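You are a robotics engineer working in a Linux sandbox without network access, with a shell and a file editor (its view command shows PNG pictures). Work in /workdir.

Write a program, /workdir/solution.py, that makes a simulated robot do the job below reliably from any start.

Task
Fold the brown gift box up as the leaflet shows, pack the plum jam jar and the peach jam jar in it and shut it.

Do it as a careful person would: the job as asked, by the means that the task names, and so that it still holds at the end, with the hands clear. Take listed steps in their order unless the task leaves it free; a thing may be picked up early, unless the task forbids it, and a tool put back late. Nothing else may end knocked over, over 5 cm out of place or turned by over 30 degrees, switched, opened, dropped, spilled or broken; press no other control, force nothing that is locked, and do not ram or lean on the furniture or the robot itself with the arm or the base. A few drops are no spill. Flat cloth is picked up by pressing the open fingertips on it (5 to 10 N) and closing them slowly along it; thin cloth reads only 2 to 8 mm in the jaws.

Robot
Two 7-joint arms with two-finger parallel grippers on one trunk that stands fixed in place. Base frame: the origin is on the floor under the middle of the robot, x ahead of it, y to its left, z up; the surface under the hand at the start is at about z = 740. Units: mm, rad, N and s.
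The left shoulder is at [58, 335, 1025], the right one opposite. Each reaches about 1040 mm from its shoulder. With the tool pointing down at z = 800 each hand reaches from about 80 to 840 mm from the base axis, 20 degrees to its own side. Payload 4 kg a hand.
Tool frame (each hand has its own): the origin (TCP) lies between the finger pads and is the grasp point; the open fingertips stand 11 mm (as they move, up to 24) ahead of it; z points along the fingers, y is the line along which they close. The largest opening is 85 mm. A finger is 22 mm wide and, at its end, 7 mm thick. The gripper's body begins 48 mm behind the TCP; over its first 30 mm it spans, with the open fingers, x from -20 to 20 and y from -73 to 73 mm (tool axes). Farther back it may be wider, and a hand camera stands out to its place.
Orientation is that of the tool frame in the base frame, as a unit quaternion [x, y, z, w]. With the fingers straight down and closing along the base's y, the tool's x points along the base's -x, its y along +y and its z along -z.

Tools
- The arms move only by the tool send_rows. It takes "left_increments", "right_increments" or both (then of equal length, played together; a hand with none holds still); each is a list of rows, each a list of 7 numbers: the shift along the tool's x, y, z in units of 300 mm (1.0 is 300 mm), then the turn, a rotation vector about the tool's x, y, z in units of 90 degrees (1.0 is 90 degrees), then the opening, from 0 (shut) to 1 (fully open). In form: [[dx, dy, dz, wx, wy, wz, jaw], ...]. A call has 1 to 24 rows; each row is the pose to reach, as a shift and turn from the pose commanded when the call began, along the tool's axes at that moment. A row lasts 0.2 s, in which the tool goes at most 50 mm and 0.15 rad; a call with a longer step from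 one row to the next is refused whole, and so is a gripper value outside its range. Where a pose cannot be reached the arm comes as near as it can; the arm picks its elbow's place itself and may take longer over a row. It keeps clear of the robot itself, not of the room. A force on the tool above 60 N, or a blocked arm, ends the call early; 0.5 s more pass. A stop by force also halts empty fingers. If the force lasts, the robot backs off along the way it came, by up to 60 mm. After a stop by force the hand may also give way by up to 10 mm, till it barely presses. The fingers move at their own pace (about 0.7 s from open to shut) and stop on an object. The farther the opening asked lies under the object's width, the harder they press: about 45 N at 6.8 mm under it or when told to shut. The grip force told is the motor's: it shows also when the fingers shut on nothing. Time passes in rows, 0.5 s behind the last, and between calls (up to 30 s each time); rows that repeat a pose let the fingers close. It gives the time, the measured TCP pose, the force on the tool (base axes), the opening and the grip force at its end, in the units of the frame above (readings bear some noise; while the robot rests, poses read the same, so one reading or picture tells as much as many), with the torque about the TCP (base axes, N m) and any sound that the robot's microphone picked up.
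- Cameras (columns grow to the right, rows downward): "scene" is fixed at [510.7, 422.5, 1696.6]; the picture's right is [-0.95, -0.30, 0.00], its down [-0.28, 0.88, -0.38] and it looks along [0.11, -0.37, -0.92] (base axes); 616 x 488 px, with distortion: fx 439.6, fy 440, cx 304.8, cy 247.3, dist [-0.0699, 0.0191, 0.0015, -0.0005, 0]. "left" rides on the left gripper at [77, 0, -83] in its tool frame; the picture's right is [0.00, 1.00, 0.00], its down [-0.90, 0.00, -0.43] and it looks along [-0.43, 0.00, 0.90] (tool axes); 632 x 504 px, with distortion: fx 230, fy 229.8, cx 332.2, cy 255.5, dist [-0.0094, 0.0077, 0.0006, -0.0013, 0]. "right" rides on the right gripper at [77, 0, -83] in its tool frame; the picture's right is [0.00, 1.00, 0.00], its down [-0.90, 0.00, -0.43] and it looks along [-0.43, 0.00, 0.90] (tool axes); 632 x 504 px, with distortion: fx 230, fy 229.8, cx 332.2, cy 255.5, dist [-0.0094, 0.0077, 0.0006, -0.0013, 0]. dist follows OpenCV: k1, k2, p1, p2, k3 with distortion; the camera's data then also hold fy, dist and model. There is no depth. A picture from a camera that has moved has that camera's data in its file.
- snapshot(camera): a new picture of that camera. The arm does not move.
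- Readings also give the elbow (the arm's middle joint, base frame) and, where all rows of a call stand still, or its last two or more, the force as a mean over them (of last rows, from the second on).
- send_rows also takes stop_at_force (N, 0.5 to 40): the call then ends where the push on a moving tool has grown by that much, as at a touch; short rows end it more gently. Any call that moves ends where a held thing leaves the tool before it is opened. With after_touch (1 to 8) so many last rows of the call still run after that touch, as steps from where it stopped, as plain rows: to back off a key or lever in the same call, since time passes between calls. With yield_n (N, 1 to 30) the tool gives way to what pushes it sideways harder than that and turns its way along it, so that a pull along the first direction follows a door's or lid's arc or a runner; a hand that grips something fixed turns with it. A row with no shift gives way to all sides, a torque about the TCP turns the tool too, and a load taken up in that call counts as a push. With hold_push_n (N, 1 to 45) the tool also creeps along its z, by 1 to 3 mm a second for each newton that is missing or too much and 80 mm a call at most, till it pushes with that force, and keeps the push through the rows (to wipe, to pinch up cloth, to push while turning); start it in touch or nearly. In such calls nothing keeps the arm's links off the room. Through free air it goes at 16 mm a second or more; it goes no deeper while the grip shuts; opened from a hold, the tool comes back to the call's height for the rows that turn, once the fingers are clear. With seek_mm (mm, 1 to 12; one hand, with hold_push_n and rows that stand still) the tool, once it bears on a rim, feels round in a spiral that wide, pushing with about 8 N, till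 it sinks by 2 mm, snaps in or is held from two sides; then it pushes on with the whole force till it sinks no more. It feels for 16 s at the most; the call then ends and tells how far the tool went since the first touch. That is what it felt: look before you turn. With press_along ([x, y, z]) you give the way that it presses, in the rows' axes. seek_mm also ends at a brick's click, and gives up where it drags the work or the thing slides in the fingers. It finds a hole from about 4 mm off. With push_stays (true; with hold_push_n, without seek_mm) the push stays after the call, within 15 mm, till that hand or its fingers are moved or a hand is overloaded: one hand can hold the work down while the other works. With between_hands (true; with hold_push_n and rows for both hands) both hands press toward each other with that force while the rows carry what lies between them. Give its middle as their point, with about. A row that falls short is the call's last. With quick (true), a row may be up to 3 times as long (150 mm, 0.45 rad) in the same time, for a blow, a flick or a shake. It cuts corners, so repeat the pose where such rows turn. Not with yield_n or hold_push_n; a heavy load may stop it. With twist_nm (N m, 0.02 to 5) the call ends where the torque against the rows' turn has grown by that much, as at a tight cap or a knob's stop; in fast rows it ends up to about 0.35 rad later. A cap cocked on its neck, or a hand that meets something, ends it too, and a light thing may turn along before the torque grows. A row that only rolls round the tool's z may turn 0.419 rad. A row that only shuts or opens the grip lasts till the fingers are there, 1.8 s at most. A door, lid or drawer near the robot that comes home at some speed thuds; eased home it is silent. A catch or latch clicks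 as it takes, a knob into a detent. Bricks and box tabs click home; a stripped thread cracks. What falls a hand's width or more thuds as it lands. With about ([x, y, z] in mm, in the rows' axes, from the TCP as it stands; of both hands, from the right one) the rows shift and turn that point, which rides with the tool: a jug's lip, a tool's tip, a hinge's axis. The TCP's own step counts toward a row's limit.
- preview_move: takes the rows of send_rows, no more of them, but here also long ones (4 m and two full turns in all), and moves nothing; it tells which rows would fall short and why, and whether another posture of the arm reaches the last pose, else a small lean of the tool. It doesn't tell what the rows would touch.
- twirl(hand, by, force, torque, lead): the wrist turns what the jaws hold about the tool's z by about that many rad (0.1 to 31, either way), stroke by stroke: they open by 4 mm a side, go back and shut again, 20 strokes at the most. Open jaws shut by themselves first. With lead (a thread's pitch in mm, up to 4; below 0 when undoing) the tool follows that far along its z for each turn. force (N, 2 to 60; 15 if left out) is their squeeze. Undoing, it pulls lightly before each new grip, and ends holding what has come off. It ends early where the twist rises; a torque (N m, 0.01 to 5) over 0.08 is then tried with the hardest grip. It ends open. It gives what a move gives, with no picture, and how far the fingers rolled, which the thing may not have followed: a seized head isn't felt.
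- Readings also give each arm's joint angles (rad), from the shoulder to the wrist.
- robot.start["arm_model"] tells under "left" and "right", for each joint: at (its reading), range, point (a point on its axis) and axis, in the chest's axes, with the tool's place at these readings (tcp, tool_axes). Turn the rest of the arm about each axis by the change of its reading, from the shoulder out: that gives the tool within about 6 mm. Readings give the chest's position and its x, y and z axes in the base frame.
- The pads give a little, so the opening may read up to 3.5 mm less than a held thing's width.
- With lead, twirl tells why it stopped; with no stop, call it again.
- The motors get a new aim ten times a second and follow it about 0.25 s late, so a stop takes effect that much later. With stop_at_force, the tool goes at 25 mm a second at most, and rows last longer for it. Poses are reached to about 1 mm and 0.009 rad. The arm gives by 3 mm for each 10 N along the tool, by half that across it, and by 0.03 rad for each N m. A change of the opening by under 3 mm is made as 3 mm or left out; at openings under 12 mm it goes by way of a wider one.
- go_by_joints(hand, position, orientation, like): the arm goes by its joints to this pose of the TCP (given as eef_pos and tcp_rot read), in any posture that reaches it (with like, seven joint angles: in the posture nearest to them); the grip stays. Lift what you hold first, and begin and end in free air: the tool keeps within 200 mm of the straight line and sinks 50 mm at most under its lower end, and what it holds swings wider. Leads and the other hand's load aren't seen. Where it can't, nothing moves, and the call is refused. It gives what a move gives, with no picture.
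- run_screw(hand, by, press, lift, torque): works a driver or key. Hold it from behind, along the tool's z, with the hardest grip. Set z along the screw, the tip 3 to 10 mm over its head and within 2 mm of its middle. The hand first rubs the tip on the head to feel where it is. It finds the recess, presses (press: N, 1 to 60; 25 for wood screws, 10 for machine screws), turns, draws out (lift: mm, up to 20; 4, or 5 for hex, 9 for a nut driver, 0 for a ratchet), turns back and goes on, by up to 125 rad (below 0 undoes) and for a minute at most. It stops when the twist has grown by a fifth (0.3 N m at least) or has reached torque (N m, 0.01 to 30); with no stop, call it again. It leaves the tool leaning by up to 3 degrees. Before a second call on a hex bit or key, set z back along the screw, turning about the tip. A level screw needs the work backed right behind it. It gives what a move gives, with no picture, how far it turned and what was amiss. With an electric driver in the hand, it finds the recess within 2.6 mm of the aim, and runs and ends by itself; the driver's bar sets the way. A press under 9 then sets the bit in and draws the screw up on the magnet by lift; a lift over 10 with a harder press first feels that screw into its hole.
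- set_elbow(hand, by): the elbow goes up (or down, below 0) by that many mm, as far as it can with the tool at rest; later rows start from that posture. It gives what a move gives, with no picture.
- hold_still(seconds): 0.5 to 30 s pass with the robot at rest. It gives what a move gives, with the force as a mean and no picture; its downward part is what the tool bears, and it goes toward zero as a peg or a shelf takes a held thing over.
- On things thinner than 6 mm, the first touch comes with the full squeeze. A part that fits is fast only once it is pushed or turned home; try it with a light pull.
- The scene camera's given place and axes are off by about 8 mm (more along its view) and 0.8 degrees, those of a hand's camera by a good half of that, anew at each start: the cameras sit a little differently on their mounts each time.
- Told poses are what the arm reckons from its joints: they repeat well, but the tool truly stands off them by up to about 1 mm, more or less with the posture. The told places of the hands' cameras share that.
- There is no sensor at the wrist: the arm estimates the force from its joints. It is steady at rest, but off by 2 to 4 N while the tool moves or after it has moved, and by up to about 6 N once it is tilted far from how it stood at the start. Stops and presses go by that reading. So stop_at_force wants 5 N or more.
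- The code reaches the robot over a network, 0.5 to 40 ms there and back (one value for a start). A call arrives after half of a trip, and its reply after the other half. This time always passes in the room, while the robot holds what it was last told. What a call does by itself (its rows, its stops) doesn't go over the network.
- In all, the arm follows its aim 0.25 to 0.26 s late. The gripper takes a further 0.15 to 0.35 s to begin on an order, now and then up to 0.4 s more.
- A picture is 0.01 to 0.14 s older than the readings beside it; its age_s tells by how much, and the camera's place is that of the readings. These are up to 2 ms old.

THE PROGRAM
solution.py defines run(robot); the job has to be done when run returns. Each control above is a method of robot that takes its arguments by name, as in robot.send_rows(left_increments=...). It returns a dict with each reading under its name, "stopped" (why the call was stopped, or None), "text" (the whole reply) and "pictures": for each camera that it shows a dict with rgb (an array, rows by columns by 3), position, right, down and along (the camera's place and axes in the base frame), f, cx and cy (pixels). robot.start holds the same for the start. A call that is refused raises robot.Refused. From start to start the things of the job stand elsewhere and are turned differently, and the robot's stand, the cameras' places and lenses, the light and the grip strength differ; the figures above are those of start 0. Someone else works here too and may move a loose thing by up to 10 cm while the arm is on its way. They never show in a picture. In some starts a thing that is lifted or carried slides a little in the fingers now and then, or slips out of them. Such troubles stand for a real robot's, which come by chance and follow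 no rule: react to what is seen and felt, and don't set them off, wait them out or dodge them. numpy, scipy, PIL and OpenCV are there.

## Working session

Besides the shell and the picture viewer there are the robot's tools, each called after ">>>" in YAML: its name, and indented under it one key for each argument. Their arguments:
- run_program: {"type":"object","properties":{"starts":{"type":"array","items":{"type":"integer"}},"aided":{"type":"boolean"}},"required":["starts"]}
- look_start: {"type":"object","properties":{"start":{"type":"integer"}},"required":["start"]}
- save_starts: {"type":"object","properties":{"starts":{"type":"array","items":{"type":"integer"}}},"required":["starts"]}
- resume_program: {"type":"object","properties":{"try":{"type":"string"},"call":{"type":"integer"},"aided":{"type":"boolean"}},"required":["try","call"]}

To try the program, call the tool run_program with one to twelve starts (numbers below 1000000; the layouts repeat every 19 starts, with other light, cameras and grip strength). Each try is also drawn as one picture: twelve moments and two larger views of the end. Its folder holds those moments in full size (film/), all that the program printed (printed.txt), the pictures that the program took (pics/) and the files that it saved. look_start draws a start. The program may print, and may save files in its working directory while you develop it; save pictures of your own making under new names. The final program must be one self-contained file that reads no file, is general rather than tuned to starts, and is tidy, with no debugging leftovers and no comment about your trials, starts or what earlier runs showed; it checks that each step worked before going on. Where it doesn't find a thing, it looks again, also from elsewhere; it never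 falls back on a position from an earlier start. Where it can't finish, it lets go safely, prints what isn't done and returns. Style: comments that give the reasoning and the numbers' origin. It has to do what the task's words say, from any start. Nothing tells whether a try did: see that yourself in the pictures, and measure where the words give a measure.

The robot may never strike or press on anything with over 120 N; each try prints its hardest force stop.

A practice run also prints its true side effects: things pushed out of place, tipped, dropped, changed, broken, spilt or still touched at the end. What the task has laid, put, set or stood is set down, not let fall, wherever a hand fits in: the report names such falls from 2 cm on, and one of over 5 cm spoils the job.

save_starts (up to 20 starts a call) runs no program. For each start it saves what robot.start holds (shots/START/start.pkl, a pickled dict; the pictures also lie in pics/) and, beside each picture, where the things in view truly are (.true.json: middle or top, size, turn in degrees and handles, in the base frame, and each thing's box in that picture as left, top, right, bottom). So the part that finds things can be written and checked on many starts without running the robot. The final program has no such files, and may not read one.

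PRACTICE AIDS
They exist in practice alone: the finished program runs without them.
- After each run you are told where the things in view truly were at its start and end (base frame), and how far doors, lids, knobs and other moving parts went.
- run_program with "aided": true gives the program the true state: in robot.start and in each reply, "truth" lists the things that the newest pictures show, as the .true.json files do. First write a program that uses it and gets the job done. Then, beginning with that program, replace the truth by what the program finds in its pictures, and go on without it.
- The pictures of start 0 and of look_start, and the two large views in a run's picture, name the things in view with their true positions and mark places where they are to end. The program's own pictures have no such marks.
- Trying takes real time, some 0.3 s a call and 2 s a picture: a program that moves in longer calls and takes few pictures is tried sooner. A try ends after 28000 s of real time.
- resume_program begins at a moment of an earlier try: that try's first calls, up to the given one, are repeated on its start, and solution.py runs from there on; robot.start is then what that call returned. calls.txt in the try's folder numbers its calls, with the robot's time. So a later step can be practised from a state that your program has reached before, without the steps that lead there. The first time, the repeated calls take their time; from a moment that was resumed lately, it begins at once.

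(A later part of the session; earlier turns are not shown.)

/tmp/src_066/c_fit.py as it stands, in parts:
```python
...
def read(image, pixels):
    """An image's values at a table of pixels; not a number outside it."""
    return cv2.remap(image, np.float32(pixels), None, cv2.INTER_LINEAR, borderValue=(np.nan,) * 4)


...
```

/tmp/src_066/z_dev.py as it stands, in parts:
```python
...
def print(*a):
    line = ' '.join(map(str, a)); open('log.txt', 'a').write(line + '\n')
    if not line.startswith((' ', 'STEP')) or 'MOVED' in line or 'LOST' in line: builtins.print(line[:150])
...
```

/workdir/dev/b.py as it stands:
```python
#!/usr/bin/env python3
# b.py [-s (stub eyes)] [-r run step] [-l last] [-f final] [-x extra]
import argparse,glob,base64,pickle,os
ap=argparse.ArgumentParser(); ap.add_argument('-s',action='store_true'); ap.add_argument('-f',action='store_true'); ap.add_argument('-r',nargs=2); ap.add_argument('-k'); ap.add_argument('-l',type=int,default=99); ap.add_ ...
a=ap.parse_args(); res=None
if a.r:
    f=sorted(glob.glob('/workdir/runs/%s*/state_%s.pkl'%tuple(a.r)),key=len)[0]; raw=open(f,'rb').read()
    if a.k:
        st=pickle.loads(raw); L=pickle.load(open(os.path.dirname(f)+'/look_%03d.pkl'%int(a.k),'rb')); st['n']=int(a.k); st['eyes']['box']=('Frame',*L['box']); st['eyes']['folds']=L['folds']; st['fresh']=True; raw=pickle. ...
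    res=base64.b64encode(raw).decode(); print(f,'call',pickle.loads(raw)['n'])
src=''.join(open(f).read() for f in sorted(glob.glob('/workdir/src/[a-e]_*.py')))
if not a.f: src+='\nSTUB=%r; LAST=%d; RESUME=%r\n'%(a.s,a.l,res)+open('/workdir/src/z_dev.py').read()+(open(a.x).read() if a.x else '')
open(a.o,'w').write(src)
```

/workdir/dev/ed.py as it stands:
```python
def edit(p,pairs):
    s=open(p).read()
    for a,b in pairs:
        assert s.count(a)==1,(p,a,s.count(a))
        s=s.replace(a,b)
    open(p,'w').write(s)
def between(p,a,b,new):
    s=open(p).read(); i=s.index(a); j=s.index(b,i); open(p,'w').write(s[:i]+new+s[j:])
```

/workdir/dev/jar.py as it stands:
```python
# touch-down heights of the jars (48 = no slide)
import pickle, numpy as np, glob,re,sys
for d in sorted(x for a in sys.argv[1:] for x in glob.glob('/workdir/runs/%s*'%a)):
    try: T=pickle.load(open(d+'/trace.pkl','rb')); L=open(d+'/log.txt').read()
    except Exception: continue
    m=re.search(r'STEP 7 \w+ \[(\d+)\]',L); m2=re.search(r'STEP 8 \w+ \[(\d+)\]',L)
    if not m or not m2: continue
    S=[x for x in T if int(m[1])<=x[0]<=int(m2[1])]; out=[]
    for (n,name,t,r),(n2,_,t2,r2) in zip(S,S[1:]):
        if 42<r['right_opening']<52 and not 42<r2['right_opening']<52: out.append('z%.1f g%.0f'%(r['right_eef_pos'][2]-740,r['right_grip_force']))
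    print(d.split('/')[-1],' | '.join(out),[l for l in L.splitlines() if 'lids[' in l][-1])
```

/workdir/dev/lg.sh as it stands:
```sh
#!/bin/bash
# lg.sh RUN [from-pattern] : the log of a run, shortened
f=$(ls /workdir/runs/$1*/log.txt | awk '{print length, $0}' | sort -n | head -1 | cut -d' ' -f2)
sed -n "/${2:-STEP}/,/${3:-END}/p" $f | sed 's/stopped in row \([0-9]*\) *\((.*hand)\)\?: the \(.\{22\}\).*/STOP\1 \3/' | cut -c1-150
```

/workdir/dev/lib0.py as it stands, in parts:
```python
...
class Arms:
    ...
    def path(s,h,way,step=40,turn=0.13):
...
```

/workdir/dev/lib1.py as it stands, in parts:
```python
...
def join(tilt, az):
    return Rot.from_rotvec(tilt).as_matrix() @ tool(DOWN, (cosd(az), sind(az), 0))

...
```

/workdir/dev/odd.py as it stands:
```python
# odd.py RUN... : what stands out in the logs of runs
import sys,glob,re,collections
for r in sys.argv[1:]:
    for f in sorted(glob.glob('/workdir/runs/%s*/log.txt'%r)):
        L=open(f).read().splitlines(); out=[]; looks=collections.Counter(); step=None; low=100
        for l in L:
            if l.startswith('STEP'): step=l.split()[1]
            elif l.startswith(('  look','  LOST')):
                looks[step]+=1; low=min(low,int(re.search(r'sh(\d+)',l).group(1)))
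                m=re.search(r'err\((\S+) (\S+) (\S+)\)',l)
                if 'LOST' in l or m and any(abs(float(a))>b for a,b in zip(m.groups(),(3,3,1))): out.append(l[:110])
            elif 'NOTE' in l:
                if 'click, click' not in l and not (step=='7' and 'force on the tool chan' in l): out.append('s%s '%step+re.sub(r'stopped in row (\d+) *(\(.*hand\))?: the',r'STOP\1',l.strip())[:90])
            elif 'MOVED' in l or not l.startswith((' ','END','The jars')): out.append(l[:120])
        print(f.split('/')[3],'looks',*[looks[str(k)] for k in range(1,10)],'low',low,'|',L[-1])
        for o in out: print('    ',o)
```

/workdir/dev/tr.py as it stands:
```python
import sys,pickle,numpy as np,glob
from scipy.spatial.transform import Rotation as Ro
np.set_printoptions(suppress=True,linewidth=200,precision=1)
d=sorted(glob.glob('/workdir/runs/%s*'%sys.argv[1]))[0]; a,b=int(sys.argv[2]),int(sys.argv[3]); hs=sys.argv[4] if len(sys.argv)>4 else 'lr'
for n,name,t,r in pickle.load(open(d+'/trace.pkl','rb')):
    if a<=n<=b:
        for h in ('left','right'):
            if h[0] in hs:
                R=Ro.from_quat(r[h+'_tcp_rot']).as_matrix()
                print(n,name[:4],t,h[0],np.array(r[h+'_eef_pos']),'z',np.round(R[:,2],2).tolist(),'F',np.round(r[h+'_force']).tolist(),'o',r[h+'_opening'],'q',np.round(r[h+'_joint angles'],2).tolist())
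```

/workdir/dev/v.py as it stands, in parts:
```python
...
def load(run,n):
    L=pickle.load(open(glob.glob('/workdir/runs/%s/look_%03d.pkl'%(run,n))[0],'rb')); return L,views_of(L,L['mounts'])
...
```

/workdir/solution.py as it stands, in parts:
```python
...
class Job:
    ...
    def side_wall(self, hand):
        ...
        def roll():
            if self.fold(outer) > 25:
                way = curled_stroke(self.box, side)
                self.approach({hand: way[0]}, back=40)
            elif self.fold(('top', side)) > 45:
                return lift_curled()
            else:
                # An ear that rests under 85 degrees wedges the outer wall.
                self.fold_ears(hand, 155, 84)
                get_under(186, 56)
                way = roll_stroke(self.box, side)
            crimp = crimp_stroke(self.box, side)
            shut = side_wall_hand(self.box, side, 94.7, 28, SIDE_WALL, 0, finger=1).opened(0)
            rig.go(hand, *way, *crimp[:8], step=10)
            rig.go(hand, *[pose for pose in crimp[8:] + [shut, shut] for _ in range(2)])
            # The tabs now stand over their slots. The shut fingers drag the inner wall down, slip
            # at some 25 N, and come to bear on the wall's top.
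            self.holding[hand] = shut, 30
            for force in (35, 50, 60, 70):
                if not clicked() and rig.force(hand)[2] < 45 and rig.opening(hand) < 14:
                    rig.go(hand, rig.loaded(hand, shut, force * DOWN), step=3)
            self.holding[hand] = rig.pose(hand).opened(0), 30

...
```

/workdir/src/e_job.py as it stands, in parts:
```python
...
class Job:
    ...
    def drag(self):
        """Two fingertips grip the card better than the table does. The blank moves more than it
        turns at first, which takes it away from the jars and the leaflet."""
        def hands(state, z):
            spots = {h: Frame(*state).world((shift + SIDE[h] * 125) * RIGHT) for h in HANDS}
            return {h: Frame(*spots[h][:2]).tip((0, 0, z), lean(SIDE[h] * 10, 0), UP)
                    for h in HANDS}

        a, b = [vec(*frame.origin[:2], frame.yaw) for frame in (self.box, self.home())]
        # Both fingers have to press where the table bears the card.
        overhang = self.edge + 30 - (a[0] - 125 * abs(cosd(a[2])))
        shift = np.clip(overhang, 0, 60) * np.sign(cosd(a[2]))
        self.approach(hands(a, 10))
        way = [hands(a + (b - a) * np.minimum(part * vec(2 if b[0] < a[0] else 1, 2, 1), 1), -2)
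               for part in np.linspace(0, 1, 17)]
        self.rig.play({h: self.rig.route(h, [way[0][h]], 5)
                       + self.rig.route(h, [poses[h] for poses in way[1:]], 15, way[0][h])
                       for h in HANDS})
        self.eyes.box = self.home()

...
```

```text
truly, at the start (base frame, mm): brown gift box middle [539.0, 201.0, 741.0], turned -121.0 degrees; plum jam jar middle [466.0, -216.0, 763.0], turned -109.0 degrees; brown gift box inside top [543.0, 199.0, 743.0], turned -121.0 degrees; peach jam jar middle [571.0, -211.0, 763.0], turned -77.0 degrees; brown gift box front wall middle [466.0, 245.0, 741.0], turned to 0.0 degrees (shut 90.0, open 0.0); brown gift box right front ear middle [409.0, 147.0, 741.0], turned to -0.0 degrees (shut 90.0, open 0.0); brown gift box left front ear middle [526.0, 342.0, 741.0], turned to -0.0 degrees (shut 90.0, open 0.0); brown gift box right outer wall middle [475.0, 94.0, 741.0], turned to -0.0 degrees (shut 90.0, open 0.0); brown gift box back wall middle [613.0, 157.0, 741.0], turned to -0.0 degrees (shut 90.0, open 0.0); brown gift box left outer wall middle [604.0, 308.0, 741.0], turned to -0.0 degrees (shut 90.0, open 0.0); brown gift box right wall top middle [457.0, 64.0, 741.0], turned to 0.0 degrees (shut 90.0, open 0.0); brown gift box right back ear middle [553.0, 60.0, 741.0], turned to 0.0 degrees (shut 90.0, open 0.0); brown gift box left wall top middle [622.0, 338.0, 741.0], turned to 0.0 degrees (shut 90.0, open 0.0); brown gift box left back ear middle [670.0, 255.0, 741.0], turned to 0.0 degrees (shut 90.0, open 0.0); brown gift box right inner wall middle [439.0, 35.0, 741.0], turned to 0.0 degrees (shut 90.0, open 0.0); brown gift box left inner wall middle [640.0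, 368.0, 741.0], turned to 0.0 degrees (shut 90.0, open 0.0)
truly, at the end (base frame, mm): brown gift box right wall top middle [495.0, 142.0, 805.0], turned to 81.1 degrees (shut 90.0, open 0.0); brown gift box left wall top middle [494.0, 322.0, 805.0], turned to 80.9 degrees (shut 90.0, open 0.0); brown gift box right outer wall middle [496.0, 139.0, 773.0], turned to 89.6 degrees (shut 90.0, open 0.0); brown gift box left outer wall middle [494.0, 326.0, 773.0], turned to 89.6 degrees (shut 90.0, open 0.0); brown gift box right lid wing middle [496.0, 150.0, 779.0], turned to 89.5 degrees (shut 90.0, open 0.0); brown gift box right inner wall middle [495.0, 146.0, 775.0], turned to 98.2 degrees (shut 90.0, open 0.0); brown gift box left lid wing middle [495.0, 315.0, 779.0], turned to 89.1 degrees (shut 90.0, open 0.0); brown gift box left inner wall middle [494.0, 319.0, 775.0], turned to 98.4 degrees (shut 90.0, open 0.0); brown gift box lid middle [495.0, 232.0, 803.0], turned to 90.9 degrees (shut 90.0, open 0.0); brown gift box tuck flap middle [443.0, 232.0, 772.0], turned to 88.7 degrees (shut 90.0, open 0.0); brown gift box front wall middle [440.0, 232.0, 773.0], turned to 89.2 degrees (shut 90.0, open 0.0); brown gift box back wall middle [548.0, 232.0, 773.0], turned to 91.2 degrees (shut 90.0, open 0.0)
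truly, parts that move: brown gift box front wall turns from 90 (shut) to 0 (open) degrees: 0 at the start, 0 to 136 on the way, 89.2 at the end; brown gift box right front ear turns from 90 (shut) to 0 (open) degrees: -0 at the start, -2.9 to 146.7 on the way, 89.5 at the end; brown gift box left front ear turns from 90 (shut) to 0 (open) degrees: -0 at the start, -2.9 to 149 on the way, 89.5 at the end; brown gift box right outer wall turns from 90 (shut) to 0 (open) degrees: -0 at the start, -0 to 90.4 on the way, 89.6 at the end; brown gift box back wall turns from 90 (shut) to 0 (open) degrees: -0 at the start, -0 to 148.2 on the way, 91.2 at the end; brown gift box left outer wall turns from 90 (shut) to 0 (open) degrees: -0 at the start, -0 to 90.4 on the way, 89.6 at the end; brown gift box right wall top turns from 90 (shut) to 0 (open) degrees: 0 at the start, -0.1 to 99.4 on the way, 81.1 at the end; brown gift box right back ear turns from 90 (shut) to 0 (open) degrees: 0 at the start, -12.9 to 150.4 on the way, 89.5 at the end
The jars are packed and the box is shut.
END 647.2 clicks 4 [258]

start 117: the program ran to its end; ended at 647 s after 254 calls; force stops 0; side effects: none; picture: runs/071_start117/film.png
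truly, at the start (base frame, mm): brown gift box middle [572.0, 196.0, 741.0], turned -90.0 degrees; plum jam jar middle [549.0, -171.0, 763.0], turned -87.0 degrees; brown gift box inside top [576.0, 196.0, 743.0], turned -90.0 degrees; peach jam jar middle [636.0, -196.0, 763.0], turned -86.0 degrees; brown gift box right inner wall middle [571.0, 2.0, 741.0], turned to 0.0 degrees (shut 90.0, open 0.0); brown gift box right wall top middle [571.0, 36.0, 741.0], turned to 0.0 degrees (shut 90.0, open 0.0); brown gift box left front ear middle [489.0, 310.0, 741.0], turned to -0.0 degrees (shut 90.0, open 0.0); brown gift box right outer wall middle [571.0, 71.0, 741.0], turned to -0.0 degrees (shut 90.0, open 0.0); brown gift box right front ear middle [487.0, 83.0, 741.0], turned to -0.0 degrees (shut 90.0, open 0.0); brown gift box front wall middle [487.0, 197.0, 741.0], turned to 0.0 degrees (shut 90.0, open 0.0); brown gift box left outer wall middle [573.0, 321.0, 741.0], turned to -0.0 degrees (shut 90.0, open 0.0); brown gift box left wall top middle [573.0, 356.0, 741.0], turned to 0.0 degrees (shut 90.0, open 0.0); brown gift box left inner wall middle [573.0, 390.0, 741.0], turned to 0.0 degrees (shut 90.0, open 0.0); brown gift box right back ear middle [656.0, 82.0, 741.0], turned to 0.0 degrees (shut 90.0, open 0.0); brown gift box left back ear middle [657.0, 309.0, 741.0], turned to 0.0 degrees (shut 90.0, open 0.0); brown gift box back wall middle [658.0, 196.0, 741.0], turned to -0.0 degrees (shut 90.0, open 0.0)
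truly, at the end (base frame, mm): brown gift box right wall top middle [522.0, 136.0, 805.0], turned to 82.2 degrees (shut 90.0, open 0.0); brown gift box left wall top middle [525.0, 316.0, 805.0], turned to 81.8 degrees (shut 90.0, open 0.0); brown gift box right outer wall middle [522.0, 133.0, 773.0], turned to 89.6 degrees (shut 90.0, open 0.0); brown gift box left outer wall middle [525.0, 320.0, 773.0], turned to 89.6 degrees (shut 90.0, open 0.0); brown gift box right lid wing middle [523.0, 144.0, 779.0], turned to 89.1 degrees (shut 90.0, open 0.0); brown gift box left lid wing middle [525.0, 309.0, 779.0], turned to 89.1 degrees (shut 90.0, open 0.0); brown gift box right inner wall middle [522.0, 140.0, 774.0], turned to 97.1 degrees (shut 90.0, open 0.0); brown gift box left inner wall middle [524.0, 313.0, 775.0], turned to 97.4 degrees (shut 90.0, open 0.0); brown gift box lid middle [524.0, 226.0, 802.0], turned to 91.3 degrees (shut 90.0, open 0.0); brown gift box front wall middle [469.0, 227.0, 773.0], turned to 89.2 degrees (shut 90.0, open 0.0); brown gift box tuck flap middle [472.0, 227.0, 772.0], turned to 88.3 degrees (shut 90.0, open 0.0); brown gift box back wall middle [577.0, 226.0, 773.0], turned to 91.2 degrees (shut 90.0, open 0.0)
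truly, parts that move: brown gift box right inner wall turns from 90 (shut) to 0 (open) degrees: 0 at the start, -0.1 to 109.8 on the way, 97.1 at the end; brown gift box right wall top turns from 90 (shut) to 0 (open) degrees: 0 at the start, 0 to 98.1 on the way, 82.2 at the end; brown gift box left front ear turns from 90 (shut) to 0 (open) degrees: -0 at the start, -3.5 to 152.1 on the way, 89.5 at the end; brown gift box right outer wall turns from 90 (shut) to 0 (open) degrees: -0 at the start, -0 to 90 on the way, 89.6 at the end; brown gift box right front ear turns from 90 (shut) to 0 (open) degrees: -0 at the start, -3.5 to 147 on the way, 89.5 at the end; brown gift box front wall turns from 90 (shut) to 0 (open) degrees: 0 at the start, 0 to 136.4 on the way, 89.2 at the end; brown gift box left outer wall turns from 90 (shut) to 0 (open) degrees: -0 at the start, -0 to 90.4 on the way, 89.6 at the end; brown gift box left wall top turns from 90 (shut) to 0 (open) degrees: 0 at the start, 0 to 99.3 on the way, 81.8 at the end
The jars are packed and the box is shut.
END 646.4 clicks 4 [254]

start 118: the program ran to its end; ended at 751 s after 306 calls; force stops 0; side effects: none; picture: runs/071_start118/film.png
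truly, at the start (base frame, mm): brown gift box middle [482.0, 148.0, 741.0], turned -10.0 degrees; plum jam jar middle [473.0, -42.0, 763.0], turned -63.0 degrees; brown gift box inside top [483.0, 152.0, 743.0], turned -10.0 degrees; peach jam jar middle [550.0, -80.0, 763.0], turned -90.0 degrees; brown gift box lid middle [513.0, 315.0, 741.0], turned to -0.0 degrees (shut 90.0, open 0.0); brown gift box tuck flap middle [528.0, 394.0, 741.0], turned to -0.0 degrees (shut 90.0, open 0.0); brown gift box right lid wing middle [617.0, 296.0, 741.0], turned to 0.0 degrees (shut 90.0, open 0.0); brown gift box back wall middle [498.0, 232.0, 741.0], turned to -0.0 degrees (shut 90.0, open 0.0); brown gift box left lid wing middle [410.0, 334.0, 741.0], turned to 0.0 degrees (shut 90.0, open 0.0); brown gift box right back ear middle [610.0, 210.0, 741.0], turned to 0.0 degrees (shut 90.0, open 0.0); brown gift box left back ear middle [386.0, 251.0, 741.0], turned to 0.0 degrees (shut 90.0, open 0.0); brown gift box right outer wall middle [605.0, 125.0, 741.0], turned to -0.0 degrees (shut 90.0, open 0.0); brown gift box right wall top middle [640.0, 119.0, 741.0], turned to 0.0 degrees (shut 90.0, open 0.0); brown gift box left outer wall middle [360.0, 171.0, 741.0], turned to -0.0 degrees (shut 90.0, open 0.0); brown gift box right inner wall middle [673.0, 113.0, 741.0], turned to 0.0 degrees (shut 90.0, open 0.0); gift box leaflet middle [856.0, 309.0, 873.0], turned -87.0 degrees
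truly, at the end (base frame, mm): brown gift box left wall top middle [492.0, 320.0, 805.0], turned to 82.1 degrees (shut 90.0, open 0.0); brown gift box right wall top middle [492.0, 140.0, 805.0], turned to 80.5 degrees (shut 90.0, open 0.0); brown gift box left outer wall middle [492.0, 324.0, 773.0], turned to 89.6 degrees (shut 90.0, open 0.0); brown gift box left lid wing middle [493.0, 313.0, 779.0], turned to 89.1 degrees (shut 90.0, open 0.0); brown gift box left inner wall middle [492.0, 317.0, 774.0], turned to 97.2 degrees (shut 90.0, open 0.0); brown gift box right outer wall middle [492.0, 137.0, 773.0], turned to 89.6 degrees (shut 90.0, open 0.0); brown gift box right lid wing middle [493.0, 148.0, 779.0], turned to 89.1 degrees (shut 90.0, open 0.0); brown gift box right inner wall middle [492.0, 144.0, 775.0], turned to 98.7 degrees (shut 90.0, open 0.0); brown gift box lid middle [492.0, 230.0, 802.0], turned to 91.3 degrees (shut 90.0, open 0.0); brown gift box front wall middle [437.0, 230.0, 773.0], turned to 89.2 degrees (shut 90.0, open 0.0); brown gift box tuck flap middle [440.0, 230.0, 772.0], turned to 88.3 degrees (shut 90.0, open 0.0); brown gift box back wall middle [545.0, 230.0, 773.0], turned to 91.2 degrees (shut 90.0, open 0.0); gift box leaflet middle [856.0, 309.0, 873.0], turned -87.0 degrees
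truly, parts that move: brown gift box lid turns from 90 (shut) to 0 (open) degrees: -0 at the start, -1.5 to 91.3 on the way, 91.3 at the end; brown gift box tuck flap turns from 90 (shut) to 0 (open) degrees: -0 at the start, -0 to 141.8 on the way, 88.3 at the end; brown gift box right lid wing turns from 90 (shut) to 0 (open) degrees: 0 at the start, -0.4 to 149.1 on the way, 89.1 at the end; brown gift box back wall turns from 90 (shut) to 0 (open) degrees: -0 at the start, -0 to 149.1 on the way, 91.2 at the end; brown gift box left lid wing turns from 90 (shut) to 0 (open) degrees: 0 at the start, 0 to 147.6 on the way, 89.1 at the end; brown gift box right back ear turns from 90 (shut) to 0 (open) degrees: 0 at the start, -15.2 to 148.5 on the way, 89.5 at the end; brown gift box left back ear turns from 90 (shut) to 0 (open) degrees: 0 at the start, -36.7 to 146.6 on the way, 89.5 at the end; brown gift box right outer wall turns from 90 (shut) to 0 (open) degrees: -0 at the start, -0 to 90 on the way, 89.6 at the end
The jars are packed and the box is shut.
END 750.5 clicks 4 [306]

start 119: the program ran to its end; ended at 662 s after 263 calls; force stops 0; side effects: none; picture: runs/071_start119/film.png
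truly, at the start (base frame, mm): brown gift box middle [602.0, 123.0, 741.0], turned -127.0 degrees; plum jam jar middle [573.0, -238.0, 763.0], turned -90.0 degrees; brown gift box inside top [605.0, 120.0, 743.0], turned -127.0 degrees; peach jam jar middle [646.0, -245.0, 763.0], turned -87.0 degrees; brown gift box front wall middle [534.0, 174.0, 741.0], turned to 0.0 degrees (shut 90.0, open 0.0); brown gift box left front ear middle [603.0, 264.0, 741.0], turned to -0.0 degrees (shut 90.0, open 0.0); brown gift box right front ear middle [467.0, 82.0, 741.0], turned to -0.0 degrees (shut 90.0, open 0.0); brown gift box left outer wall middle [677.0, 222.0, 741.0], turned to -0.0 degrees (shut 90.0, open 0.0); brown gift box right outer wall middle [527.0, 23.0, 741.0], turned to -0.0 degrees (shut 90.0, open 0.0); brown gift box left wall top middle [698.0, 250.0, 741.0], turned to 0.0 degrees (shut 90.0, open 0.0); brown gift box right wall top middle [506.0, -5.0, 741.0], turned to 0.0 degrees (shut 90.0, open 0.0); brown gift box back wall middle [671.0, 71.0, 741.0], turned to -0.0 degrees (shut 90.0, open 0.0); brown gift box left inner wall middle [719.0, 278.0, 741.0], turned to 0.0 degrees (shut 90.0, open 0.0); brown gift box right lid wing middle [674.0, -63.0, 741.0], turned to 0.0 degrees (shut 90.0, open 0.0); brown gift box left back ear middle [738.0, 163.0, 741.0], turned to 0.0 degrees (shut 90.0, open 0.0); brown gift box right inner wall middle [485.0, -33.0, 741.0], turned to 0.0 degrees (shut 90.0, open 0.0)
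truly, at the end (base frame, mm): brown gift box right wall top middle [523.0, 136.0, 805.0], turned to 81.7 degrees (shut 90.0, open 0.0); brown gift box left wall top middle [526.0, 316.0, 805.0], turned to 81.9 degrees (shut 90.0, open 0.0); brown gift box right outer wall middle [523.0, 133.0, 773.0], turned to 89.6 degrees (shut 90.0, open 0.0); brown gift box left outer wall middle [526.0, 320.0, 773.0], turned to 89.6 degrees (shut 90.0, open 0.0); brown gift box right lid wing middle [524.0, 144.0, 779.0], turned to 89.1 degrees (shut 90.0, open 0.0); brown gift box left lid wing middle [527.0, 309.0, 779.0], turned to 89.1 degrees (shut 90.0, open 0.0); brown gift box right inner wall middle [523.0, 140.0, 775.0], turned to 97.6 degrees (shut 90.0, open 0.0); brown gift box left inner wall middle [526.0, 313.0, 774.0], turned to 97.4 degrees (shut 90.0, open 0.0); brown gift box lid middle [525.0, 226.0, 802.0], turned to 91.2 degrees (shut 90.0, open 0.0); brown gift box tuck flap middle [473.0, 227.0, 772.0], turned to 88.4 degrees (shut 90.0, open 0.0); brown gift box front wall middle [470.0, 227.0, 773.0], turned to 89.2 degrees (shut 90.0, open 0.0); brown gift box back wall middle [578.0, 225.0, 773.0], turned to 91.2 degrees (shut 90.0, open 0.0)
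truly, parts that move: brown gift box front wall turns from 90 (shut) to 0 (open) degrees: 0 at the start, 0 to 134.9 on the way, 89.2 at the end; brown gift box left front ear turns from 90 (shut) to 0 (open) degrees: -0 at the start, -1.2 to 150.2 on the way, 89.5 at the end; brown gift box right front ear turns from 90 (shut) to 0 (open) degrees: -0 at the start, -1.2 to 148 on the way, 89.5 at the end; brown gift box left outer wall turns from 90 (shut) to 0 (open) degrees: -0 at the start, -0 to 90.4 on the way, 89.6 at the end; brown gift box right outer wall turns from 90 (shut) to 0 (open) degrees: -0 at the start, -0 to 90.1 on the way, 89.6 at the end; brown gift box left wall top turns from 90 (shut) to 0 (open) degrees: 0 at the start, 0 to 99.3 on the way, 81.9 at the end; brown gift box right wall top turns from 90 (shut) to 0 (open) degrees: 0 at the start, 0 to 98.1 on the way, 81.7 at the end; brown gift box back wall turns from 90 (shut) to 0 (open) degrees: -0 at the start, -0 to 149.8 on the way, 91.2 at the end
The jars are packed and the box is shut.
END 661.7 clicks 4 [263]
```

```bash
cd /workdir; python3 dev/odd.py 071 | cut -c1-200; python3 dev/jar.py 071; for d in runs/071*; do awk -v d=$(basename $d) '/^STEP 9/{f=1} f&&/look/{s=$0; sub(/.*sh[0-9]+ /,"",s); if (s ~ /W=/) a=a " | " s} END{print d, a}' $d/log.txt; done | cut -c10-150; grep -n "blocked" runs/071_start114/log.txt | cut -c1-60
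```

```text
071_start108 looks 1 1 2 6 3 5 4 2 5 low 86 | END 669.0 clicks 4 [264]
     s6 NOTE[159] STOP24 held thing left the tool; the commanded pose is now the measured one
071_start109 looks 2 1 2 5 3 5 4 2 5 low 86 | END 650.8 clicks 4 [261]
071_start110 looks 2 1 2 5 3 5 4 2 5 low 85 | END 654.8 clicks 4 [263]
071_start111 looks 2 1 2 5 3 5 4 2 5 low 86 | END 658.0 clicks 4 [263]
     s5 NOTE[124] STOP24 held thing left the tool; the commanded pose is now the measured one
071_start112 looks 2 1 2 5 3 5 4 2 5 low 85 | END 668.0 clicks 4 [271]
     s5 NOTE[127] STOP24 held thing left the tool; the commanded pose is now the measured one
071_start113 looks 2 1 2 5 3 5 4 2 5 low 86 | END 657.4 clicks 4 [262]
     s6 NOTE[162] STOP19 held thing left the tool; the commanded pose is now the measured one
071_start114 looks 2 1 2 5 3 5 4 2 5 low 85 | END 656.6 clicks 4 [258]
     s6 NOTE[159] STOP3 arm was blocked; the commanded pose is now the measured one
     roll the right side wall: stopped in row 3 (right hand): the arm was blocked; the commanded pose is now the measured one
071_start115 looks 2 1 2 5 3 5 4 2 5 low 88 | END 667.5 clicks 4 [266]
     s5 NOTE[128] STOP24 held thing left the tool; the commanded pose is now the measured one
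     s6 NOTE[164] STOP19 held thing left the tool; the commanded pose is now the measured one
071_start116 looks 3 1 2 5 3 5 4 2 5 low 84 | END 647.2 clicks 4 [258]
     s5 NOTE[128] STOP24 held thing left the tool; the commanded pose is now the measured one
071_start117 looks 2 1 2 5 3 5 4 2 5 low 81 | END 646.4 clicks 4 [254]
071_start118 looks 7 1 2 5 3 5 4 2 5 low 88 | END 750.5 clicks 4 [306]
     s5 NOTE[170] STOP24 held thing left the tool; the commanded pose is now the measured one
071_start119 looks 3 1 2 5 3 5 4 2 5 low 83 | END 661.7 clicks 4 [263]
071_start108 z45.2 g21 | z48.3 g22   lids[207] [516 262] [489 193] /
071_start109 z47.6 g37 | z48.8 g36   lids[201] [492 260] [493 192] /
071_start110 z47.8 g26 | z48.3 g26   lids[203] [518 257] [520 188] /
071_start111 z48.1 g39 | z46.4 g39   lids[204] [490 259] [489 192] /
071_start112 z48.2 g26 | z48.0 g26   lids[213] [490 256] [491 188] /
071_start113 z48.9 g22 | z50.2 g22   lids[202] [494 259] [494 190] /
071_start114 z48.2 g41 | z47.1 g42   lids[199] [518 257] [517 191] /
071_start115 z47.9 g21 | z48.6 g20   lids[206] [489 257] [489 187] /
071_start116 z47.3 g21 | z48.9 g20   lids[200] [495 269] [496 203] /
071_start117 z48.0 g44 | z48.9 g43   lids[195] [519 260] [518 193] /
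071_start118 z48.0 g28 | z47.1 g28   lids[248] [490 260] [489 193] /
071_start119 z47.4 g35 | z47.4 g36   lids[204] [523 261] [523 193] /
108  | lW=87 | TUC=85 lW=87 rW=-1 | rW=85 | TUC=84 lW=87 rW=84 | LID=92 TUC=88 lW=88 rW=88
109  | lW=88 | TUC=86 lW=89 rW=-1 | rW=90 | TUC=85 lW=89 rW=91 | LID=92 TUC=88 lW=88 rW=88
110  | lW=89 | TUC=84 lW=89 rW=-1 | rW=89 | TUC=83 lW=89 rW=91 | LID=91 TUC=88 lW=88 rW=88
111  | lW=87 | TUC=85 lW=86 rW=-1 | rW=87 | TUC=84 lW=86 rW=87 | LID=92 TUC=88 lW=88 rW=87
112  | lW=89 | TUC=86 lW=89 rW=0 | rW=88 | TUC=85 lW=89 rW=89 | LID=92 TUC=88 lW=88 rW=88
113  | lW=88 | TUC=86 lW=87 rW=0 | rW=89 | TUC=86 lW=88 rW=89 | LID=92 TUC=88 lW=88 rW=88
114  | lW=87 | TUC=84 lW=87 rW=-2 | rW=85 | TUC=83 lW=87 rW=84 | LID=92 TUC=88 lW=88 rW=88
115  | lW=87 | TUC=84 lW=87 rW=-1 | rW=88 | TUC=84 lW=87 rW=88 | LID=92 TUC=88 lW=70 rW=88
116  | lW=86 | TUC=86 lW=87 rW=0 | rW=90 | TUC=86 lW=87 rW=91 | LID=92 TUC=88 lW=88 rW=88
117  | lW=88 | TUC=85 lW=87 rW=-2 | rW=86 | TUC=85 lW=87 rW=85 | LID=92 TUC=88 lW=88 rW=87
118  | lW=87 | TUC=85 lW=87 rW=-0 | rW=86 | TUC=85 lW=87 rW=87 | LID=92 TUC=88 lW=88 rW=88
119  | lW=88 | TUC=85 lW=88 rW=-1 | rW=87 | TUC=84 lW=87 rW=87 | LID=92 TUC=88 lW=87 rW=88
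28:   NOTE[159] stopped in row 3 (right hand): the arm was b
29:roll the right side wall: stopped in row 3 (right hand): 
```

```bash
cd /workdir && bash dev/lg.sh 071_start118 | head -14; bash dev/lg.sh 071_start116 | head -9;  bash dev/lg.sh 071_start119 | head -9; python3 dev/tr.py 071_start114 156 161 r | cut -c1-100; python3 dev/tr.py 066_start100 160 164 r | cut -c1-100; for d in runs/0[4-6]*; do n=$(sed -n '/STEP 1 /,/STEP 2 /p' $d/log.txt 2>/dev/null | grep -c look); [ "$n" -gt 3 ] && echo $d $n; done
```

```text
STEP 0 survey [0] t=0
  survey[8] (482 146 -11)  sh69
  calibrate[13] (483 148 -10)  sh99
STEP 1 square_up [13] t=41 300 762
  look[22] (476 214 -58)  sh98
  look[32] (470 223 -77)  sh99
  look[40] (470 225 -82)  sh98
  look[48] (470 225 -83)  sh98
  look[56] (469 225 -84)  sh98
  look[64] (469 225 -84)  sh98
  look[74] (469 225 -84)  sh98
STEP 2 front_wall [74] t=162
  look[86] (468 225 -84)  sh99 FRO=79
STEP 3 back_wall [86] t=192
STEP 0 survey [0] t=0
  survey[6] (535 201 -121)  sh98
  calibrate[12] (539 202 -121)  sh99
STEP 1 square_up [12] t=35 352 798
  look[22] (509 225 -100)  sh98
  look[30] (501 226 -92)  sh99
  look[38] (498 226 -90)  sh98
STEP 2 front_wall [38] t=82
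  look[50] (498 226 -90)  sh99 FRO=79
STEP 0 survey [0] t=0
  survey[8] (597 119 -126)  sh82
  calibrate[13] (601 123 -127)  sh98
STEP 1 square_up [13] t=39 400 870
  look[22] (530 213 -102)  sh97
  look[30] (505 225 -93)  sh100
  look[38] (503 226 -91)  sh100
STEP 2 front_wall [38] t=85
  look[50] (503 226 -91)  sh98 FRO=77
156 send 418.4 r [503.9 133.1 789.6] z [0.24, -0.01, -0.97] F [0.0, 4.0, -3.0] o 9.3 q [0.6, 1.04, -
157 send 420.9 r [503.4 132.2 786.3] z [0.24, -0.0, -0.97] F [0.0, 2.0, 28.0] o 9.3 q [0.59, 1.04, -
158 send 422.4 r [503.4 132.3 786.1] z [0.24, -0.0, -0.97] F [-1.0, 1.0, 42.0] o 9.3 q [0.59, 1.05, 
159 send 424.0 r [504.5 132.5 785. ] z [0.25, -0.0, -0.97] F [-2.0, 1.0, 3.0] o 9.3 q [0.59, 1.05, -
160 send 430.8 r [501.2  19.9 901.6] z [0.01, 0.76, -0.65] F [-2.0, -0.0, -1.0] o 84.9 q [-0.34, 0.9
161 send 431.5 r [501.3  19.9 901.6] z [0.01, 0.76, -0.65] F [-2.0, -0.0, -1.0] o 84.9 q [-0.34, 0.9
160 send 411.5 r [501.7 139.4 790.4] z [0.24, -0.01, -0.97] F [-1.0, -2.0, -4.0] o 9.6 q [0.6, 1.06,
161 send 414.1 r [501.1 138.9 786.9] z [0.24, -0.0, -0.97] F [-0.0, -3.0, 26.0] o 9.2 q [0.6, 1.06, 
162 send 415.6 r [501.  139.  786.6] z [0.24, -0.0, -0.97] F [-0.0, -4.0, 39.0] o 9.6 q [0.6, 1.06, 
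163 send 417.2 r [502.1 139.6 785.4] z [0.24, -0.0, -0.97] F [-0.0, -2.0, -0.0] o 9.6 q [0.6, 1.06, 
164 send 423.9 r [498.3  26.6 901.9] z [0.01, 0.77, -0.64] F [1.0, -3.0, -2.0] o 85.2 q [-0.32, 0.95
runs/054_start61 5
```

```bash
cd /workdir && cat > dev/tabs.py <<'EOF'
import sys,glob,pickle,re,os
for pat in sys.argv[1:]:
  for d in sorted(glob.glob('/workdir/runs/%s*'%pat)):
    if not os.path.exists(d+'/trace.pkl'): continue
    T={n:(name,r) for n,name,t,r in pickle.load(open(d+'/trace.pkl','rb'))}
    L=open(d+'/log.txt').read(); out=[]
    for m in re.finditer(r'NOTE\[(\d+)\] heard: (.*click.*)',L):
        n=int(m.group(1)); hand='left' if 'STEP 6' not in L[:m.start()] else 'right'
        seq=[]
        for k in range(n,n-5,-1):
            if k not in T or T[k][1][hand+'_opening']>15: break
            seq.append('%.0f@%.1f'%(T[k][1][hand+'_force'][2],T[k][1][hand+'_eef_pos'][2]-740))
        out.append('%s%d g%.0f %s'%(hand[0],m.group(2).count('click'),T[n][1][hand+'_grip_force'],' '.join(seq[::-1][-3:])))
    if out: print(os.path.basename(d)[9:],' | '.join(out))
EOF
python3 dev/tabs.py 054 055 056 057 066 071
```

```text
48 l2 g20 -5@50.9 23@45.2 | r2 g19 -1@50.0 26@44.4
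51 l2 g30 -3@51.5 27@47.7 34@42.8
52 l2 g29 -2@50.0 25@46.9 36@44.1 | r2 g19 -1@50.1 22@44.1
53 l2 g23 -3@50.8 24@46.4
54 l2 g27 -3@50.6 26@46.8 38@45.3
55 l2 g37 22@47.0 38@46.5 44@44.4
56 l2 g29 -3@50.8 27@47.2 35@44.0 | r2 g36 -2@50.7 28@47.0 43@46.2
61 l2 g29 -2@51.6 30@48.1 42@46.6 | r2 g26 -2@49.3 28@46.1 36@43.1
54 r2 g32 -3@51.1 28@47.2 40@46.4
51 l2 g30 -4@51.2 29@47.5 32@42.5 | r2 g30 -5@50.2 25@46.9 31@40.5
52 l2 g34 -5@51.4 24@47.5 39@46.3 | r2 g25 -3@50.4 26@45.9
53 l2 g20 -2@50.7 24@45.8 | r2 g20 -3@50.6 21@43.1
54 l2 g21 -5@50.8 24@45.9 | r2 g32 -4@49.7 27@46.5 39@45.5
55 l2 g38 -4@51.2 25@47.6 36@46.6 | r2 g31 -2@50.7 27@47.0 35@43.3
57 l2 g28 1@51.0 27@47.7 41@46.0 | r2 g23 -4@50.9 25@45.9 34@41.4
100 l2 g20 -5@50.3 22@45.7 | r2 g44 26@46.9 39@46.6 -0@45.4
101 l2 g30 -3@50.6 28@46.2 36@44.0 | r2 g30 -2@50.5 29@47.1 36@41.7
102 l2 g29 -3@50.2 27@46.6 34@43.1 | r2 g22 -3@49.7 29@45.7
103 l2 g21 -4@49.9 24@45.9 | r2 g24 -2@50.2 27@44.8 33@38.9
104 l2 g35 1@50.7 26@47.5 43@46.4 | r2 g20 -4@50.0 27@45.0
105 l2 g45 26@46.9 42@46.6 54@45.3 | r2 g28 -5@50.2 24@45.9 34@43.3
106 l2 g25 -4@50.3 25@46.1 38@44.7 | r2 g21 -4@50.5 26@45.7
107 l2 g16 -2@50.3 20@43.2 | r2 g17 -2@50.0 19@40.0
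108 l2 g22 -3@50.3 24@45.0 | r2 g22 -3@51.3 24@43.8
109 l2 g21 -2@51.0 24@46.5 | r2 g37 -4@50.4 27@47.4 40@46.2
110 l2 g22 2@51.1 27@46.7 | r2 g24 -2@50.4 27@45.7
111 l2 g30 -1@51.0 26@46.0 40@45.3 | r2 g31 -2@49.8 29@47.2 43@46.1
112 l2 g21 -2@51.0 23@46.0 | r2 g17 -3@49.8 24@44.2
113 l2 g22 -2@51.8 23@46.8 27@41.9 | r2 g20 -0@50.4 25@44.9
114 l2 g42 28@48.2 43@48.0 52@46.8 | r2 g42 28@46.3 42@46.1 3@45.0
115 l2 g20 -0@51.1 22@44.7 | r2 g19 -2@49.2 22@41.8
116 l2 g21 -2@51.4 25@45.8 | r2 g17 -2@49.8 25@44.7
117 l2 g31 -3@50.1 26@47.0 32@42.5 | r2 g32 -2@49.9 29@46.5 34@40.9
118 l2 g28 -4@51.4 28@46.6 32@42.6 | r2 g25 -2@49.9 25@45.4
119 l2 g31 -2@51.4 28@48.3 33@43.4 | r2 g28 -2@50.0 26@46.2 32@39.9
```

```bash
cd /workdir && bash dev/lg.sh 071_start114 | sed -n '/STEP 5/,/STEP 7/p' && cat > /tmp/e.py <<'EOF'
exec(open('dev/ed.py').read())
edit('src/e_job.py', [
("""        # Both fingers have to press where the table bears the card.
""", """        # The card lags behind the fingers' turn, and does not follow the first few degrees at all.
        b[2] += np.clip((b[2] - a[2]) / 2, -5, 5)
        # Both fingers have to press where the table bears the card.
""")])
EOF
python3 /tmp/e.py; ls runs/071_start114 | grep state_c | tr '\n' ' '
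```

```text
STEP 5 left_wall [98] t=251
  look[105] (525 225 -91)  sh85 BAC=89 lFE=-1 lBE=89
  look[112] (525 224 -91)  sh89 FRO=88 lFE=89
   NOTE[122] heard: click, click
  look[125] (525 224 -90)  sh85 lO=89 lT=92 lI=98
STEP 6 right_wall [125] t=328
  look[132] (525 224 -91)  sh93 rFE=83 rBE=80
  look[139] (525 224 -90)  sh93 BAC=90 rFE=68 rBE=89
  look[149] (524 223 -91)  sh93 FRO=89 rFE=88
   NOTE[159] heard: click, click
   NOTE[159] STOP3 arm was blocked; the c
roll the right side wall: STOP3 arm was blocked; the c
  look[162] (524 222 -91)  sh90 rO=89 rT=82 rI=98
  look[166] (523 223 -91)  sh94
STEP 7 pack [166] t=441
state_c105.pkl state_c112.pkl state_c125.pkl state_c132.pkl state_c139.pkl state_c149.pkl state_c162.pkl state_c166.pkl state_c184.pkl state_c199.pkl state_c20.pkl state_c207.pkl state_c214.pkl state_c221.pkl state_c224.pkl state_c232.pkl state_c239.pkl state_c243.pkl state_c258.pkl state_c28.pkl state_c40.pkl state_c52.pkl state_c63.pkl state_c70.pkl state_c77.pkl state_c84.pkl state_c92.pkl state_c98.pkl 
```

```bash
cd /workdir && python3 dev/b.py -r 071_start114 5 -l 7 && sed -i 's/for force in (35, 50, 60, 70):/for force in (35,):/' solution.py && grep -n "for force in" solution.py | cut -c1-80
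```

```text
/workdir/runs/071_start114/state_5.pkl call 98
1318:            for force in (35,):
```

>>> resume_program:
  try: "071_start114"
  call: 98
  aided: true

```text
start 114: the program ran to its end; ended at 475 s after 80 calls; force stops 0; side effects: none; picture: runs/072_start114/film.png
truly, at the start (base frame, mm): brown gift box middle [523.0, 163.0, 741.0], turned -51.0 degrees; plum jam jar middle [575.0, -193.0, 763.0], turned -53.0 degrees; brown gift box inside top [526.0, 165.0, 743.0], turned -51.0 degrees; peach jam jar middle [650.0, -180.0, 763.0], turned -90.0 degrees; brown gift box left front ear middle [387.0, 200.0, 741.0], turned to -0.0 degrees (shut 90.0, open 0.0); brown gift box left outer wall middle [446.0, 261.0, 741.0], turned to -0.0 degrees (shut 90.0, open 0.0); brown gift box left wall top middle [424.0, 288.0, 741.0], turned to 0.0 degrees (shut 90.0, open 0.0); brown gift box front wall middle [457.0, 110.0, 741.0], turned to 0.0 degrees (shut 90.0, open 0.0); brown gift box left inner wall middle [402.0, 315.0, 741.0], turned to 0.0 degrees (shut 90.0, open 0.0); brown gift box left back ear middle [518.0, 304.0, 741.0], turned to 0.0 degrees (shut 90.0, open 0.0); brown gift box back wall middle [590.0, 216.0, 741.0], turned to -0.0 degrees (shut 90.0, open 0.0); brown gift box right front ear middle [528.0, 22.0, 741.0], turned to -0.0 degrees (shut 90.0, open 0.0); brown gift box left lid wing middle [591.0, 351.0, 741.0], turned to 0.0 degrees (shut 90.0, open 0.0); brown gift box right outer wall middle [601.0, 65.0, 741.0], turned to -0.0 degrees (shut 90.0, open 0.0); brown gift box lid middle [656.0, 268.0, 741.0], turned to -0.0 degrees (shut 90.0, open 0.0); brown gift box right back ear middle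 [660.0, 126.0, 741.0], turned to 0.0 degrees (shut 90.0, open 0.0)
truly, at the end (base frame, mm): brown gift box middle [523.0, 225.0, 741.0], turned -91.0 degrees; plum jam jar middle [575.0, -193.0, 763.0], turned -53.0 degrees; brown gift box inside top [527.0, 224.0, 743.0], turned -91.0 degrees; peach jam jar middle [650.0, -180.0, 763.0], turned -90.0 degrees; brown gift box left lid wing middle [579.0, 329.0, 857.0], turned to 0.0 degrees (shut 90.0, open 0.0); brown gift box right lid wing middle [577.0, 119.0, 857.0], turned to 0.0 degrees (shut 90.0, open 0.0); brown gift box left wall top middle [524.0, 315.0, 804.0], turned to 93.2 degrees (shut 90.0, open 0.0); brown gift box right wall top middle [522.0, 134.0, 804.0], turned to 93.8 degrees (shut 90.0, open 0.0); brown gift box left outer wall middle [524.0, 318.0, 773.0], turned to 89.6 degrees (shut 90.0, open 0.0); brown gift box right outer wall middle [521.0, 131.0, 773.0], turned to 89.6 degrees (shut 90.0, open 0.0); brown gift box left front ear middle [493.0, 315.0, 772.0], turned to 89.5 degrees (shut 90.0, open 0.0); brown gift box right front ear middle [491.0, 135.0, 772.0], turned to 89.5 degrees (shut 90.0, open 0.0); brown gift box left inner wall middle [524.0, 311.0, 773.0], turned to 86.2 degrees (shut 90.0, open 0.0); brown gift box right inner wall middle [522.0, 138.0, 773.0], turned to 85.5 degrees (shut 90.0, open 0.0); brown gift box left back ear middle [554.0, 314.0, 772.0], turned to 89.5 degrees (shut 90.0, open 0.0); brown gift box right back ear middle [552.0, 134.0, 772.0], turned to 89.5 degrees (shut 90.0, open 0.0)
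truly, parts that move: brown gift box left front ear turns from 90 (shut) to 0 (open) degrees: -0 at the start, -1.6 to 150.8 on the way, 89.5 at the end; brown gift box left outer wall turns from 90 (shut) to 0 (open) degrees: -0 at the start, -0 to 90.4 on the way, 89.6 at the end; brown gift box left wall top turns from 90 (shut) to 0 (open) degrees: 0 at the start, 0 to 99.3 on the way, 93.2 at the end; brown gift box front wall turns from 90 (shut) to 0 (open) degrees: 0 at the start, 0 to 135.2 on the way, 89.2 at the end; brown gift box left inner wall turns from 90 (shut) to 0 (open) degrees: 0 at the start, 0 to 109.8 on the way, 86.2 at the end; brown gift box left back ear turns from 90 (shut) to 0 (open) degrees: 0 at the start, -37.8 to 149.7 on the way, 89.5 at the end; brown gift box back wall turns from 90 (shut) to 0 (open) degrees: -0 at the start, -0 to 150.6 on the way, 89.3 at the end; brown gift box right front ear turns from 90 (shut) to 0 (open) degrees: -0 at the start, -1.6 to 146.9 on the way, 89.5 at the end
The jars are packed and the box is shut.
END 474.5 clicks 4 [178]
```

```bash
cd /workdir && cat runs/072*/log.txt | cut -c1-150; python3 dev/tr.py 072 118 132 l | cut -c1-90
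```

```text
STEP 5 left_wall [98] t=251
  look[105] (525 225 -91) err(0.0 0.1 -0.2) sh87 BAC=89/89 lFE=-1/-1 lBE=88 rFE=82/89 rBE=80/89
  look[112] (525 224 -91) err(-0.0 -0.6 0.0) sh90 FRO=88/88 lFE=89 rFE=83/89 rBE=82/89
  look[123] (525 223 -90) err(1.3 -0.0 0.2) sh84 lO=89/90 lT=92/76 lI=98 rFE=83/90 rBE=83/90
   NOTE[126] heard: click, click
  look[129] (523 226 -90) err(1.6 0.3 0.1) sh85 lO=88/90 lT=93/94 lI=97 rFE=83/89
STEP 6 right_wall [129] t=341
  look[136] (523 225 -90) err(1.0 0.0 -0.0) sh93 rFE=83 rBE=80
  look[143] (523 225 -90) err(1.2 -0.6 -0.2) sh93 BAC=90/89 rFE=68 rBE=88
  look[153] (522 224 -90) err(0.6 -0.6 -0.1) sh93 FRO=89/88 rFE=89
  look[163] (521 224 -90) err(0.4 -0.2 -0.1) sh90 rO=89/90 rT=82/77 rI=98
   NOTE[170] heard: click, click
  look[174] (520 224 -90) err(0.1 0.1 -0.1) sh90 rO=89/90 rT=82/95 rI=98
  look[178] (522 224 -91) err(1.1 -0.4 -0.2) sh95
The jars are packed and the box is shut.
END 474.5 clicks 4 [178]
118 send 311.0 l [509.2 304.7 785.3] z [0.25, -0.0, -0.97] F [1.0, 5.0, 4.0] o 30.1 q [-0.
119 send 313.9 l [509.5 314.6 790.7] z [0.24, 0.01, -0.97] F [3.0, 4.0, -0.0] o 9.3 q [-0.
120 send 315.8 l [509.1 315.  788.3] z [0.25, 0.0, -0.97] F [2.0, 5.0, 27.0] o 9.6 q [-0.1
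121 send 321.5 l [509.  426.7 902.1] z [-0.04, -0.71, -0.7] F [-1.0, 1.0, -3.0] o 30.1 q [
122 send 323.6 l [508.6 426.7 902.3] z [-0.01, -0.77, -0.64] F [-1.0, -0.0, -1.0] o 85.2 q
124 send 328.6 l [492.2 310.2 891.4] z [0.25, -0.0, -0.97] F [0.0, 1.0, 1.0] o 0.0 q [-0.8
125 send 331.5 l [506.8 310.  832.8] z [0.25, -0.0, -0.97] F [0.0, 2.0, 1.0] o 0.0 q [-0.7
126 send 332.4 l [505.4 304.1 824.3] z [0.24, -0.0, -0.97] F [-0.0, -5.0, 30.0] o 0.0 q [-
127 hold 334.9 l [505.4 304.1 824.3] z [0.24, -0.0, -0.97] F [-0.0, -5.0, 30.0] o 0.0 q [-
128 send 340.7 l [505.8 426.4 902.1] z [-0.0, -0.77, -0.64] F [-3.0, 2.0, -2.0] o 85.2 q [
130 send 346.6 l [503.4 315.6 859.1] z [0.24, 0.0, -0.97] F [-0.0, 3.0, 1.0] o 29.4 q [-0.
131 send 349.5 l [517.8 314.8 800.8] z [0.24, 0.0, -0.97] F [1.0, 2.0, 1.0] o 29.4 q [-0.7
132 send 351.0 l [518.  316.4 801.3] z [0.24, 0.0, -0.97] F [2.0, 6.0, 1.0] o 9.6 q [-0.71
```

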